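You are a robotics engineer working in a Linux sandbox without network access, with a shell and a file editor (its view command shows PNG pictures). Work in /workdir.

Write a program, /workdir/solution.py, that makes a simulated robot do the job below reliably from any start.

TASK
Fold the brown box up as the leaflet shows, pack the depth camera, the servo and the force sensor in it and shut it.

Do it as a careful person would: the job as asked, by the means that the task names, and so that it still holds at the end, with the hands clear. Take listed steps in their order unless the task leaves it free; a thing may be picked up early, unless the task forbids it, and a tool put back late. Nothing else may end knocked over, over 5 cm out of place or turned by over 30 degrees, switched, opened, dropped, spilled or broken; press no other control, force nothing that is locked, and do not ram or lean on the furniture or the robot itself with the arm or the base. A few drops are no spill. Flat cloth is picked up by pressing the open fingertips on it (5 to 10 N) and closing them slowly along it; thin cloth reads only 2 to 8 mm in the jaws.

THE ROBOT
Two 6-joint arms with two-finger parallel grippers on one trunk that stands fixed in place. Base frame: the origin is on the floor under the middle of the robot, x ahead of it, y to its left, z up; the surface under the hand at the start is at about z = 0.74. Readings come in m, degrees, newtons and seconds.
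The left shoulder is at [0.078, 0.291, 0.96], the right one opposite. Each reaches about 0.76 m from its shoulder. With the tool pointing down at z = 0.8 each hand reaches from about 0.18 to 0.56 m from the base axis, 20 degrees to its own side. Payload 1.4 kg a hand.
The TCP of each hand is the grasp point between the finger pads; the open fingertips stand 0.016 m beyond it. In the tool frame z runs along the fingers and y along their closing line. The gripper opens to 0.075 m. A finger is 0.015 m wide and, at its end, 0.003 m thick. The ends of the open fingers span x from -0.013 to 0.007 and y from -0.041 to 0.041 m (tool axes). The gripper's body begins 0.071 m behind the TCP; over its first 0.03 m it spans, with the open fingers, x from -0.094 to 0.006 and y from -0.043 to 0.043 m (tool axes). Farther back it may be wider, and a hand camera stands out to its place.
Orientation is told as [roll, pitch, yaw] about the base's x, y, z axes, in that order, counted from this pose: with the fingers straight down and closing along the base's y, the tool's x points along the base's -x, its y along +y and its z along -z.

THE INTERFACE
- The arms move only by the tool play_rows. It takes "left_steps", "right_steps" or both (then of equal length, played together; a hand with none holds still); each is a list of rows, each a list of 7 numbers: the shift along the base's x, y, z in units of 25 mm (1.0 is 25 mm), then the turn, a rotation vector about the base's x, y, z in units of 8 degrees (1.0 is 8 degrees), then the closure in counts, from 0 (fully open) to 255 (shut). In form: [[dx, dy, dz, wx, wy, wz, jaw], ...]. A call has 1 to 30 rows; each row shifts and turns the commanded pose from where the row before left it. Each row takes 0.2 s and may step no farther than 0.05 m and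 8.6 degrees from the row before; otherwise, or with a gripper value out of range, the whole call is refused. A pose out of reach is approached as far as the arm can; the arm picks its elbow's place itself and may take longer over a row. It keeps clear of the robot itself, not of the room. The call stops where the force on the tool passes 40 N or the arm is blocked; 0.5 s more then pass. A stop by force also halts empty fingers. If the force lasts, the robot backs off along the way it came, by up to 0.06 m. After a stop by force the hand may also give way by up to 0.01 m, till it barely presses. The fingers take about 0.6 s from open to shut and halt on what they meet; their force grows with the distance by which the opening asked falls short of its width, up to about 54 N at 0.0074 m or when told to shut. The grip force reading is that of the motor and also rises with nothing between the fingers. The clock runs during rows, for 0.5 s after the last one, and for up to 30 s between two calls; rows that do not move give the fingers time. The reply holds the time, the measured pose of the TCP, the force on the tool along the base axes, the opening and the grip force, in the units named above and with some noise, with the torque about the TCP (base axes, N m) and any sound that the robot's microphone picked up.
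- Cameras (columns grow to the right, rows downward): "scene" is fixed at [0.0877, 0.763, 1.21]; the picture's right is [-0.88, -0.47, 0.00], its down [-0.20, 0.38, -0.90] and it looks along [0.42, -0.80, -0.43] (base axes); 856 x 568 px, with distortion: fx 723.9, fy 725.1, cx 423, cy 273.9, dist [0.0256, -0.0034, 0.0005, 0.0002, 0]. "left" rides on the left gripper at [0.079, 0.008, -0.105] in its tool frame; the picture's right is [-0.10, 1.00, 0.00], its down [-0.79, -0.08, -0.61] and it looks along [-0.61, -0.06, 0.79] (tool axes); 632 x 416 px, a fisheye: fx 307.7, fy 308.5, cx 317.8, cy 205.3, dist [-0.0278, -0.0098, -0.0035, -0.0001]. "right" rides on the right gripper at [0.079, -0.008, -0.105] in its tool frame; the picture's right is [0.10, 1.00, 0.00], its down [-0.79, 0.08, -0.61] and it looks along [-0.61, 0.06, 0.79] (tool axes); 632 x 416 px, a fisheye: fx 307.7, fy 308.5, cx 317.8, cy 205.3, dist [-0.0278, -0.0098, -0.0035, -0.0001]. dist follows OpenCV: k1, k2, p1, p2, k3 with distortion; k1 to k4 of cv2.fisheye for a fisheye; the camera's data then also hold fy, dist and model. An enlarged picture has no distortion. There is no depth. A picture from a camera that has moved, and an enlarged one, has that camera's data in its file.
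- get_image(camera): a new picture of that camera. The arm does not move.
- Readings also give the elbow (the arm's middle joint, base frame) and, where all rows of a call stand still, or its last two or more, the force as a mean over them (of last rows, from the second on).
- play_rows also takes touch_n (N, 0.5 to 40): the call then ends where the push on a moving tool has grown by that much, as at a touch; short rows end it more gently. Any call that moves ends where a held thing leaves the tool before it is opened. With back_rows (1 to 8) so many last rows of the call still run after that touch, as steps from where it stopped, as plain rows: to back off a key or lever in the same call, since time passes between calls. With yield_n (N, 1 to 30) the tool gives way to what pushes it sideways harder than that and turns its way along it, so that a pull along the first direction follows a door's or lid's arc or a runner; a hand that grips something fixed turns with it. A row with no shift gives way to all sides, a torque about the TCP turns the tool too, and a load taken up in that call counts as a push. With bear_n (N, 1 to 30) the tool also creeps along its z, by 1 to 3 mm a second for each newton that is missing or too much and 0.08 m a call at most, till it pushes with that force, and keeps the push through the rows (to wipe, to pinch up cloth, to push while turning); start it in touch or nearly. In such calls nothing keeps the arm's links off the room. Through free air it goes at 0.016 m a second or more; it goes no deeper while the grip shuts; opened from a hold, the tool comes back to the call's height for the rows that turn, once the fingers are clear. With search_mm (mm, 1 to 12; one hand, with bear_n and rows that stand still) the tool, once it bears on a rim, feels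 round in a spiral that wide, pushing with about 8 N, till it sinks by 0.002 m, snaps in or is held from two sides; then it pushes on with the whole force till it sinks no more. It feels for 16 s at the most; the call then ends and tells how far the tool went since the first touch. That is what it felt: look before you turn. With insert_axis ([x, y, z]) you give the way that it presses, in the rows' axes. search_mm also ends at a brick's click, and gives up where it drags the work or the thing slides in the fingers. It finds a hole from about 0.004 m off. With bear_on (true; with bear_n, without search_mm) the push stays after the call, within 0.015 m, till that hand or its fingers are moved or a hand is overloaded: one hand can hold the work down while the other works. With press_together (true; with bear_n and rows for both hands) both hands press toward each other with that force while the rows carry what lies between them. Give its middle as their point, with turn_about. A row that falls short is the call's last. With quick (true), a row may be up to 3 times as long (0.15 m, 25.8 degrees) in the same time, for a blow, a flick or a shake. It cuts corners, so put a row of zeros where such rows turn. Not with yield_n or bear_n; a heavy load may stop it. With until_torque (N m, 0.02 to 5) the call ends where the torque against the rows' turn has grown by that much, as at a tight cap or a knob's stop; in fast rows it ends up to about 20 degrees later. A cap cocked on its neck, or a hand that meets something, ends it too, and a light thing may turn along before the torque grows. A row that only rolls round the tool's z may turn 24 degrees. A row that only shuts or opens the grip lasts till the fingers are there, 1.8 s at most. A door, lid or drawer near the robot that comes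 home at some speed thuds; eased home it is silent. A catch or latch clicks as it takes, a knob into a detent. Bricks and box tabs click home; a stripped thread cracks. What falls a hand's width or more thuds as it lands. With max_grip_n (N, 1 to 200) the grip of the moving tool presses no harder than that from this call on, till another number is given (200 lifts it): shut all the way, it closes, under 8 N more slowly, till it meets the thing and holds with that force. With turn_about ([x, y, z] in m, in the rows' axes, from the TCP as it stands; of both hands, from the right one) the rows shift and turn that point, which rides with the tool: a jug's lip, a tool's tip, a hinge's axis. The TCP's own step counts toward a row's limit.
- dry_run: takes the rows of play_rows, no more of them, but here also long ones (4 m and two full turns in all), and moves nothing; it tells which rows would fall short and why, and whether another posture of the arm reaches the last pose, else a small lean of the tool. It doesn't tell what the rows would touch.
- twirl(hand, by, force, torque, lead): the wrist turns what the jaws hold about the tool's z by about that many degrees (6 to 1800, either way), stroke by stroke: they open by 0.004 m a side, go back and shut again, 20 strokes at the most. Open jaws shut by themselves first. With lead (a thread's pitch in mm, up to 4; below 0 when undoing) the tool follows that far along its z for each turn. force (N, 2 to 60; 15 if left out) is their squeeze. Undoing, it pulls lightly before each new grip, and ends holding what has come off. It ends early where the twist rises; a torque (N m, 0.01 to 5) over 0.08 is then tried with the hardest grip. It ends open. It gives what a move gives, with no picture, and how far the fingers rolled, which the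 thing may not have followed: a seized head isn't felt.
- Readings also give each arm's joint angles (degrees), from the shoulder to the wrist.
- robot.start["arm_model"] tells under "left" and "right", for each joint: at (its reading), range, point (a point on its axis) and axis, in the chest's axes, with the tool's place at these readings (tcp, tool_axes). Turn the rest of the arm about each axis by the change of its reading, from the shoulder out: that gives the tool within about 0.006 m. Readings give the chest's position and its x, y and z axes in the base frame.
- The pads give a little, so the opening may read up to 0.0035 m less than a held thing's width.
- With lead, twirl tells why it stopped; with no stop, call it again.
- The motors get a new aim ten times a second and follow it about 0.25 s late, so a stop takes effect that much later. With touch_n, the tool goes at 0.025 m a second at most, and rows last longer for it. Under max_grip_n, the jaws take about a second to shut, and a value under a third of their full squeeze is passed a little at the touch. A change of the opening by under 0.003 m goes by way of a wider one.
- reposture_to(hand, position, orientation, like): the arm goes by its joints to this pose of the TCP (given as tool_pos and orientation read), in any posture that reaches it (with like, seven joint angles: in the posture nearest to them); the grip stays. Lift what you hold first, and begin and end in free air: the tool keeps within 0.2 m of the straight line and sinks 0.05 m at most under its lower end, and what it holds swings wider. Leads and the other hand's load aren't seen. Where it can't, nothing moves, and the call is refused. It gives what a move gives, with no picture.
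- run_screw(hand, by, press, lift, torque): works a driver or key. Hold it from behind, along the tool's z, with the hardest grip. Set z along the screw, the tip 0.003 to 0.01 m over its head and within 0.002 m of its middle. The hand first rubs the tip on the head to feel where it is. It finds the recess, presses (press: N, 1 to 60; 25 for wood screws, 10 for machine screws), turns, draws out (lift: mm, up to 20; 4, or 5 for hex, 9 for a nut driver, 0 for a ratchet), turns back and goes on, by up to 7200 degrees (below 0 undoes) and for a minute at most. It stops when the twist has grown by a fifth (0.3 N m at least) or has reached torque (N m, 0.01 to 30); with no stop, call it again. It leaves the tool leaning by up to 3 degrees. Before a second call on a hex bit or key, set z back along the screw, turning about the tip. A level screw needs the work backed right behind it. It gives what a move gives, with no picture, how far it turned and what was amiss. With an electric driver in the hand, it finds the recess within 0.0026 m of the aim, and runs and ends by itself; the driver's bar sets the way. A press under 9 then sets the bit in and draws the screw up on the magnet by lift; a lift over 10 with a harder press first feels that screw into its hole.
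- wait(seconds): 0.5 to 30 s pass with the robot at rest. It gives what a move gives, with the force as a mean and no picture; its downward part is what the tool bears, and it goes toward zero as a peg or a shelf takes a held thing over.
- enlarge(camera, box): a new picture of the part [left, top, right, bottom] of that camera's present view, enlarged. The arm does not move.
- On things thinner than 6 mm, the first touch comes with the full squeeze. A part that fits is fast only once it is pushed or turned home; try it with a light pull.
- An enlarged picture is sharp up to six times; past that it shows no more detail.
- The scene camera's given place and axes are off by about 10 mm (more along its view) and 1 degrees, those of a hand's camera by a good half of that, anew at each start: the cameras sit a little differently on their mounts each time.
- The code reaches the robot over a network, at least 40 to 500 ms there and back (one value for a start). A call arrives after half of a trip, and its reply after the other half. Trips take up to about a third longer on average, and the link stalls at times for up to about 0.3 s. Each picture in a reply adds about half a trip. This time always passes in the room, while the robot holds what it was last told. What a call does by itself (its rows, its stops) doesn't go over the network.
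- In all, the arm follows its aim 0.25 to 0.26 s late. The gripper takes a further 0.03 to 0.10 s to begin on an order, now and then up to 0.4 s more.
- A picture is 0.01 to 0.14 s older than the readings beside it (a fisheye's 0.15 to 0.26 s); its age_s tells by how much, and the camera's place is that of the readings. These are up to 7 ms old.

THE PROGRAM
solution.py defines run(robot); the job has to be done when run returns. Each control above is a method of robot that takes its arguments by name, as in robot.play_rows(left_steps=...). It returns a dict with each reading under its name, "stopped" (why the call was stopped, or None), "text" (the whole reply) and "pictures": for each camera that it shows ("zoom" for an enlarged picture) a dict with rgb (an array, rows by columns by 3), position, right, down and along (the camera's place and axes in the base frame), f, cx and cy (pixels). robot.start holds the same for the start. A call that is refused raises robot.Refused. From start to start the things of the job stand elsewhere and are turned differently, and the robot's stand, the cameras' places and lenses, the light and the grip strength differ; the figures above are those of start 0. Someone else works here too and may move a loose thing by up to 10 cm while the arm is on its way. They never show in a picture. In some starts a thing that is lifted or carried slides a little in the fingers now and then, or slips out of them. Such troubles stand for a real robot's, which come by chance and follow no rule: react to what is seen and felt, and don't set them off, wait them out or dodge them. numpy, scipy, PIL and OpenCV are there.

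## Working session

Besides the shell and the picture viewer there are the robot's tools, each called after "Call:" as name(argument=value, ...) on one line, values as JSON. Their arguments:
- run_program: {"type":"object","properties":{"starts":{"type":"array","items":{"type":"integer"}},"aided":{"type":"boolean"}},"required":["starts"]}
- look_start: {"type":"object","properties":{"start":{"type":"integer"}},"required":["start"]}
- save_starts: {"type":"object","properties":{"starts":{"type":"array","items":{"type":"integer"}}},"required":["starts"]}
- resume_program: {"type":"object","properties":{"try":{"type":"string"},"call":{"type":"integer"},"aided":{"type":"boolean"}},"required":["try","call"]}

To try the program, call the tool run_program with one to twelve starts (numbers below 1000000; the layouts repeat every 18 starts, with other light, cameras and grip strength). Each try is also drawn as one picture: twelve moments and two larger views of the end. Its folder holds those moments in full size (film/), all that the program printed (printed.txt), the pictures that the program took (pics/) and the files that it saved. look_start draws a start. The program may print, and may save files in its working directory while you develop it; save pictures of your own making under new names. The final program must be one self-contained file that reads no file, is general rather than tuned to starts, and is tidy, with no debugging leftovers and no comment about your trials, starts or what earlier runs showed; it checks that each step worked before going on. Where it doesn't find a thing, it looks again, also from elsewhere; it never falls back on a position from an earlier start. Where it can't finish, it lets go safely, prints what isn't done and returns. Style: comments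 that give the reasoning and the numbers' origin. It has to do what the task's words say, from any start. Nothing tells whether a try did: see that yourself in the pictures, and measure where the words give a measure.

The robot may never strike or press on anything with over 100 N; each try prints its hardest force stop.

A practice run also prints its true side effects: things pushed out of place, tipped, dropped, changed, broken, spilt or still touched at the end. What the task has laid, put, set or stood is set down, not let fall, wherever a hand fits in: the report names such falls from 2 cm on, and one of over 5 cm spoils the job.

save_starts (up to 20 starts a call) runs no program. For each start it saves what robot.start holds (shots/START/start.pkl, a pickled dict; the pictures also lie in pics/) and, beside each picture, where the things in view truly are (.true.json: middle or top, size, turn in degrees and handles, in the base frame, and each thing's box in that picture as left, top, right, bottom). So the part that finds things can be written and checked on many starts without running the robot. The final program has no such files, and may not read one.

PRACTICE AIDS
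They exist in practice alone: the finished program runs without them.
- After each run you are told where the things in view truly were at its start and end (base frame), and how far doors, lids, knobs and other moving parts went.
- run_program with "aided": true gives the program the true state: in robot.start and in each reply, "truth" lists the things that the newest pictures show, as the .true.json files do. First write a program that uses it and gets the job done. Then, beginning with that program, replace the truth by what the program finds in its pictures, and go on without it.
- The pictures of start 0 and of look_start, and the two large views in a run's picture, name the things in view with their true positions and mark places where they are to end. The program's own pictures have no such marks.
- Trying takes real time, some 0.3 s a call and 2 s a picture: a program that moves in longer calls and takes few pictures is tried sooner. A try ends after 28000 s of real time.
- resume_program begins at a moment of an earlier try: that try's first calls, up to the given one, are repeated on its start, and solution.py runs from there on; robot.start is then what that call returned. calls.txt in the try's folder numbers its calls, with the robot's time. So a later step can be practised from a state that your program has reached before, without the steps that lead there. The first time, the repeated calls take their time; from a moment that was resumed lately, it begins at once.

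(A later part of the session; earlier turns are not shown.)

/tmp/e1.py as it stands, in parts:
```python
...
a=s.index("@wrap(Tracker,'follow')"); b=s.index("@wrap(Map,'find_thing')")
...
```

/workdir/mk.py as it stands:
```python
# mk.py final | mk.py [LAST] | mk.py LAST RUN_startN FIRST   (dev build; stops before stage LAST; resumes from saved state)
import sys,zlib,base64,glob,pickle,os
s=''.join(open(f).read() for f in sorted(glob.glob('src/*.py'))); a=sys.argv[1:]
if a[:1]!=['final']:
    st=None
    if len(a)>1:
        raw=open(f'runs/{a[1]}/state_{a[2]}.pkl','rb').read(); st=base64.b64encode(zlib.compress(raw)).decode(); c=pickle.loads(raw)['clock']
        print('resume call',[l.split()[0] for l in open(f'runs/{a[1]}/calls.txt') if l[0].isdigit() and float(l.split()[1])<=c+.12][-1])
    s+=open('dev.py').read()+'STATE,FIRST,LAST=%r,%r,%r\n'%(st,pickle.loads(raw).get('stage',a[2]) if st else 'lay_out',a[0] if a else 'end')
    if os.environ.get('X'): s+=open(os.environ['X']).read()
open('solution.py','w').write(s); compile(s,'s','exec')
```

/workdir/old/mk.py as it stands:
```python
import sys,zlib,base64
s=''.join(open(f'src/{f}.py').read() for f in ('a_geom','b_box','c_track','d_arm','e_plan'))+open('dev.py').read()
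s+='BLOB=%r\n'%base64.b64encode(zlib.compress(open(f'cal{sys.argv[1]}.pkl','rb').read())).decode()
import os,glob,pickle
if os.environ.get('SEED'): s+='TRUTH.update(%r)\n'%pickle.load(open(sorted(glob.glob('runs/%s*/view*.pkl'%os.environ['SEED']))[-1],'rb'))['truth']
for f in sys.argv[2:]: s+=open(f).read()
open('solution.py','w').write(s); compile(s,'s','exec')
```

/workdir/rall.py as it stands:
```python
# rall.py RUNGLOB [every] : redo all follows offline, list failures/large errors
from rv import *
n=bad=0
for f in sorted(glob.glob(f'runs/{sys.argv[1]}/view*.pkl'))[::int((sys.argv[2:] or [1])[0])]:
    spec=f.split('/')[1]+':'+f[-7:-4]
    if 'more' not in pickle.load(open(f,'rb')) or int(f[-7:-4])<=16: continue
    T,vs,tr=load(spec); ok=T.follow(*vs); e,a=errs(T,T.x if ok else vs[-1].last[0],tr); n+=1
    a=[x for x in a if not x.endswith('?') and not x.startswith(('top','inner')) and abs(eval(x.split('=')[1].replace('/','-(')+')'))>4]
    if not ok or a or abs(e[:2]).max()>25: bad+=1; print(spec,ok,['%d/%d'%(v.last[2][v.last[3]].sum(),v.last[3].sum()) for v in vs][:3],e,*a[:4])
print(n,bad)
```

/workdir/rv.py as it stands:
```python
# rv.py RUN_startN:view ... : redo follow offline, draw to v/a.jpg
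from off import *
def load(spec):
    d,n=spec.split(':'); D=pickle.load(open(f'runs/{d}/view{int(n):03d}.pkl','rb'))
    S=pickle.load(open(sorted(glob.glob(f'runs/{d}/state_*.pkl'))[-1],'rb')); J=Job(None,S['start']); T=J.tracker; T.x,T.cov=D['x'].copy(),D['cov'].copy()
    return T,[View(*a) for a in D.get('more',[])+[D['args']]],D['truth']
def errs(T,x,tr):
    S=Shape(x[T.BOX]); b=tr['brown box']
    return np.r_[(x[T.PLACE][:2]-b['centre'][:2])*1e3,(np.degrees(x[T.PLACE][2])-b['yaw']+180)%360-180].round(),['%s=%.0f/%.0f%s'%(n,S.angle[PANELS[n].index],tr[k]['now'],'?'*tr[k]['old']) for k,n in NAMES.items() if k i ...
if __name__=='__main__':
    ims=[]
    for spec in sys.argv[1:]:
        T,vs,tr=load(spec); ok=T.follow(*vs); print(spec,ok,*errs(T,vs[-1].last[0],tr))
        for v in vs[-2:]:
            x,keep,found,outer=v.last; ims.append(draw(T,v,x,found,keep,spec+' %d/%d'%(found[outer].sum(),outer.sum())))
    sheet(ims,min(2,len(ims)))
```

```bash
cd /workdir
V=1 FROM=226 TO=400 ./lg 058_start2 200 110 | grep -v 'settle\|travel\|look_ac' | cut -c1-90 | head -44; V=1 FROM=755 TO=812 ./lg 058_start1 200 110 | grep -v 'settle\|travel\|look'
```

```text
058_start2/log.txt
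 226   look 31 L 173/176,108/119 [421 73 184] [-1 -4 -0]  s+=78/80 fe+=-4/-1 be+=-1/-1
 226 BITE [side -1] 154
 226   use bite left [-1 0 -45] [3.8 7.2 32.1] 0s
 236   look 32 L 89/115 [421 72 184] [-1 -5 -0] 
 242    . bear l [-103 -44 4] [-1 1 2] g 75 0 
 243    . bear l [-104 -45 1] [-1 0 4] g 75 0 
 243    . bear l [-104 -45 0] [0 0 7] g 74.9 0 
 245    . bear l [-105 -48 -3] [-3 0 22] g 74.3 0 
 247    . bite l [-106 -49 -3] [-2 -0 22] g 66.2 13 
 251    . bite l [-99 -47 -1] [7 0 21] g 65.9 10 s-=11
 254    . bite l [-94 -47 3] [7 0 24] g 63.9 12 s-=26
 258    . bite l [-89 -48 4] [8 -1 22] g 58.2 0 s-=9
 262    . bite l [-82 -47 3] [10 -1 22] g 54.9 0 
 270    . bite l [-96 -49 62] [1 1 -3] g 74.7 0 
 276   look 34 L 95/106,112/131 [420 71 184] [-1 -5 -1]  s-=9/9
 276 BITE [side -1] 154
 276   use bite left [-1 0 -45] [4.4 6.1 32.1] 0s
 280   look 35 L 90/114 [419 72 185] [-2 -4 -0] 
 281    . bear l [-100 -46 1] [-1 0 6] g 74.7 0 
 283    . bear l [-100 -50 -3] [-5 0 25] g 73.9 0 
 286    . bite l [-104 -50 -4] [-3 -0 24] g 66 6 
 287    . bite l [-105 -50 -4] [-2 -0 23] g 63.6 13 
 291    . bite l [-97 -49 -2] [6 1 24] g 62.9 8 s-=20
 294    . bite l [-93 -50 -1] [7 1 25] g 58.3 0 s-=11
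 298    . bite l [-89 -50 -0] [6 2 27] g 54.5 0 
 301    . bite l [-84 -49 1] [3 3 33] g 50.7 0 
 310    . bite l [-100 -50 61] [0 -0 -3] g 74.8 0 
 315   look 37 L 96/107,132/153 [420 71 185] [-0 -5 -0]  s-=11/11
 315 BITE [side -1] 154
 315   use bite left [-1 0 -45] [4.7 5.7 32.1] 0s
 320   look 38 L 98/112 [420 71 185] [-0 -5 -0] 
 323    . bear l [-103 -46 1] [-3 0 5] g 74.7 0 
 324    . bear l [-103 -46 -1] [-3 2 7] g 74.7 0 
 325    . bear l [-104 -48 -4] [-9 1 25] g 73.9 0 
 327    . bite l [-106 -49 -5] [-6 0 25] g 65.1 3 
 329    . bite l [-105 -49 -4] [-4 0 25] g 64.8 16 
 332    . bite l [-98 -47 -3] [5 1 25] g 63.7 14 s-=20
 336    . bite l [-93 -48 -1] [6 2 25] g 57.7 0 s-=10
 340    . bite l [-89 -48 -0] [4 2 26] g 54.5 0 
 344    . bite l [-84 -48 1] [3 4 32] g 51 0 
 352    . bite l [-102 -48 59] [0 -0 -2] g 74.6 0 
 358   look 40 L 92/107,133/149 [421 70 185] [-1 -5 0]  s-=10/10
 358 BITE [side -1] 154
058_start1/log.txt
 755 STAGE front_wall 755.2
 755 BITE top 100
 755   use bite left [1 10 -18] [10.5 32.9 6.3] 0s
 758    . ease_off r [2 181 23] [1 -1 -2] g 0.2 39 
 773    . bear l [18 -135 4] [-0 -0 2] g 74.4 0 
 774    . bear l [17 -135 1] [-2 0 6] g 74.4 0 
 775    . bear l [19 -138 -0] [1 -5 12] g 74.2 0 
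 776    . bear l [20 -139 -2] [1 -7 20] g 74.2 0 
 777    . bear l [21 -140 -3] [-1 -6 26] g 74.2 0 
 780    . bite l [22 -139 -3] [0 -4 26] g 66.2 6 
 781    . bite l [21 -139 -3] [-0 -5 26] g 63.8 10 
 785    . bite l [20 -132 1] [0 7 29] g 63.6 8 to=6 in=5
 789    . bite l [19 -129 7] [0 9 28] g 62.5 10 to=12 in=12
 792    . bite l [18 -127 11] [0 10 29] g 60 8 to=15 in=20
 797    . bite l [18 -124 13] [2 10 27] g 56.7 9 to=12 in=35
 805    . bite l [15 -137 74] [-0 -0 -3] g 74.8 0 to=1 in=16
 812 RAISE_FRONT
 812   use raise_front left [1 0] [0 32.2 21.4] 0s
058_start11/log.txt
 759    . raise_front r [0 -147 31] [-1 -0 2] g 74.9 0 
 770    . raise_front r [-3 -28 98] [2 -2 1] g 75 0 fr=85
 778    . raise_front r [4 -113 133] [0 -0 -2] g 74.9 0 fr=47 to=1 in=24
 779 STAGE inner_wall 779.5
 779 ROLL_OVER
 779   use roll_over right [-1 0] [0 24 48.3] 0s
 783   use hold_down left [[base 0 32] 90 25] [8.2 31.3 6.8] 1s
 785    . ease_off l [-3 37 22] [2 -2 -3] g 0.2 11 
 794    . bear l [-1 32 2] [0 -0 0] g 0.2 10 
 795    . bear l [1 31 1] [-2 2 5] g 0.2 11 
 795    . bear l [2 29 0] [-3 3 10] g 0.2 11 
 798    . bear l [-3 33 -6] [1 -1 18] g 0.2 10 
 799    . bear l [-4 35 -10] [-2 2 26] g 0.2 10 
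 810    . roll_over r [-1 -146 55] [-0 -1 2] g 45.1 0 
058_start12/log.txt
 760    . push_ear l [102 -110 8] [1 0 2] g 35.4 0 
 768    . push_ear l [53 -28 14] [4 -2 -2] g 35.7 0 s+=78 fe+=154
 777    . push_ear l [28 -61 68] [-0 -0 -3] g 35.8 0 fe+=90
 778 PUSH_EAR [front ear -1] 153
 778   use push_ear left [-10 0] [1 13.3 54.2] 0s
 784   use hold_down right [[lid 0 140] -45 0] [1.4 27.7 12.6] 0s
 786    . ease_off r [-1 140 27] [1 0 -1] g 0 41 
 795    . bear r [2 140 4] [0 0 2] g 0 41 
 796    . bear r [1 140 2] [0 -0 4] g 0 41 
 797    . bear r [2 140 1] [-0 -1 10] g 0 41 
 799    . bear r [1 140 0] [-1 -1 18] g 0 40 
 800    . bear r [0 141 -0] [-4 0 24] g 0 40 
 808    . push_ear l [-96 -122 10] [-2 0 2] g 35.8 0 
058_start15/log.txt
 755    . bear l [-83 -44 6] [-0 0 1] g 74.8 0 
 756    . bear l [-83 -44 2] [-6 3 1] g 74.8 0 
 758    . bear l [-83 -44 1] [-6 4 5] g 74.8 0 
 759    . bear l [-83 -43 -1] [-3 2 18] g 74.8 0 
 760    . bear l [-83 -44 -2] [4 -2 21] g 74.7 0 
 761    . bear l [-82 -43 -2] [0 -0 24] g 74.7 0 
 767    . bite l [-72 -44 -3] [-4 2 24] g 50.7 5 s-=81
 770    . bite l [-51 -41 -5] [11 3 27] g 42 4 s-=126
 772    . bite l [-51 -41 -3] [8 3 30] g 43.2 0 s-=113
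 774    . bite l [-46 -42 -3] [4 5 32] g 35.6 0 s-=134
 776    . bite l [-44 -42 -2] [5 3 31] g 29.5 4 s-=141 fe-=-13 be-=-13
 778    . bite l [-46 -42 -1] [4 3 26] g 26.1 5 
 788    . bite l [-74 -42 66] [1 -0 -3] g 75 0 s-=85 fe-=-6 be-=-6
 795 STAGE ears 795.9
 795 PUSH_EAR [back ear 1] 153
 795   use push_ear right [30 0] [1 19.7 47.2] 0s
 795   use hold_down left [[top 0 -116] 0 15] [1.5 41.4 10.4] 0s
 810    . bear l [3 -117 2] [-3 1 9] g 0.2 0 
 811    . bear l [5 -117 0] [-1 1 22] g 0.2 0 
```

```bash
cd /workdir && wc -l src/*.py dev.py mk.py && ls
```

```text
   167 src/a_geom.py
   145 src/b_box.py
   289 src/c_track.py
   125 src/d_room.py
   193 src/e_arm.py
   134 src/f_plan.py
   226 src/g_work.py
   211 src/h_carry.py
   498 src/i_job.py
    86 dev.py
    11 mk.py
  2085 total
cal11.pkl
cal2.pkl
cal6.pkl
cam.py
dev.py
ed.py
fake.py
flatfit.py
kin.py
lay.py
lg
log.txt
mk.py
mont.py
off.py
old
pics
prim.py
prim2.py
rall.py
runs
rv.py
s1.py
shots
sm
solution.py
src
start0
t10.py
t11.py
t2.py
t4.py
t7.py
t8.py
t9.py
uses
v
x
```

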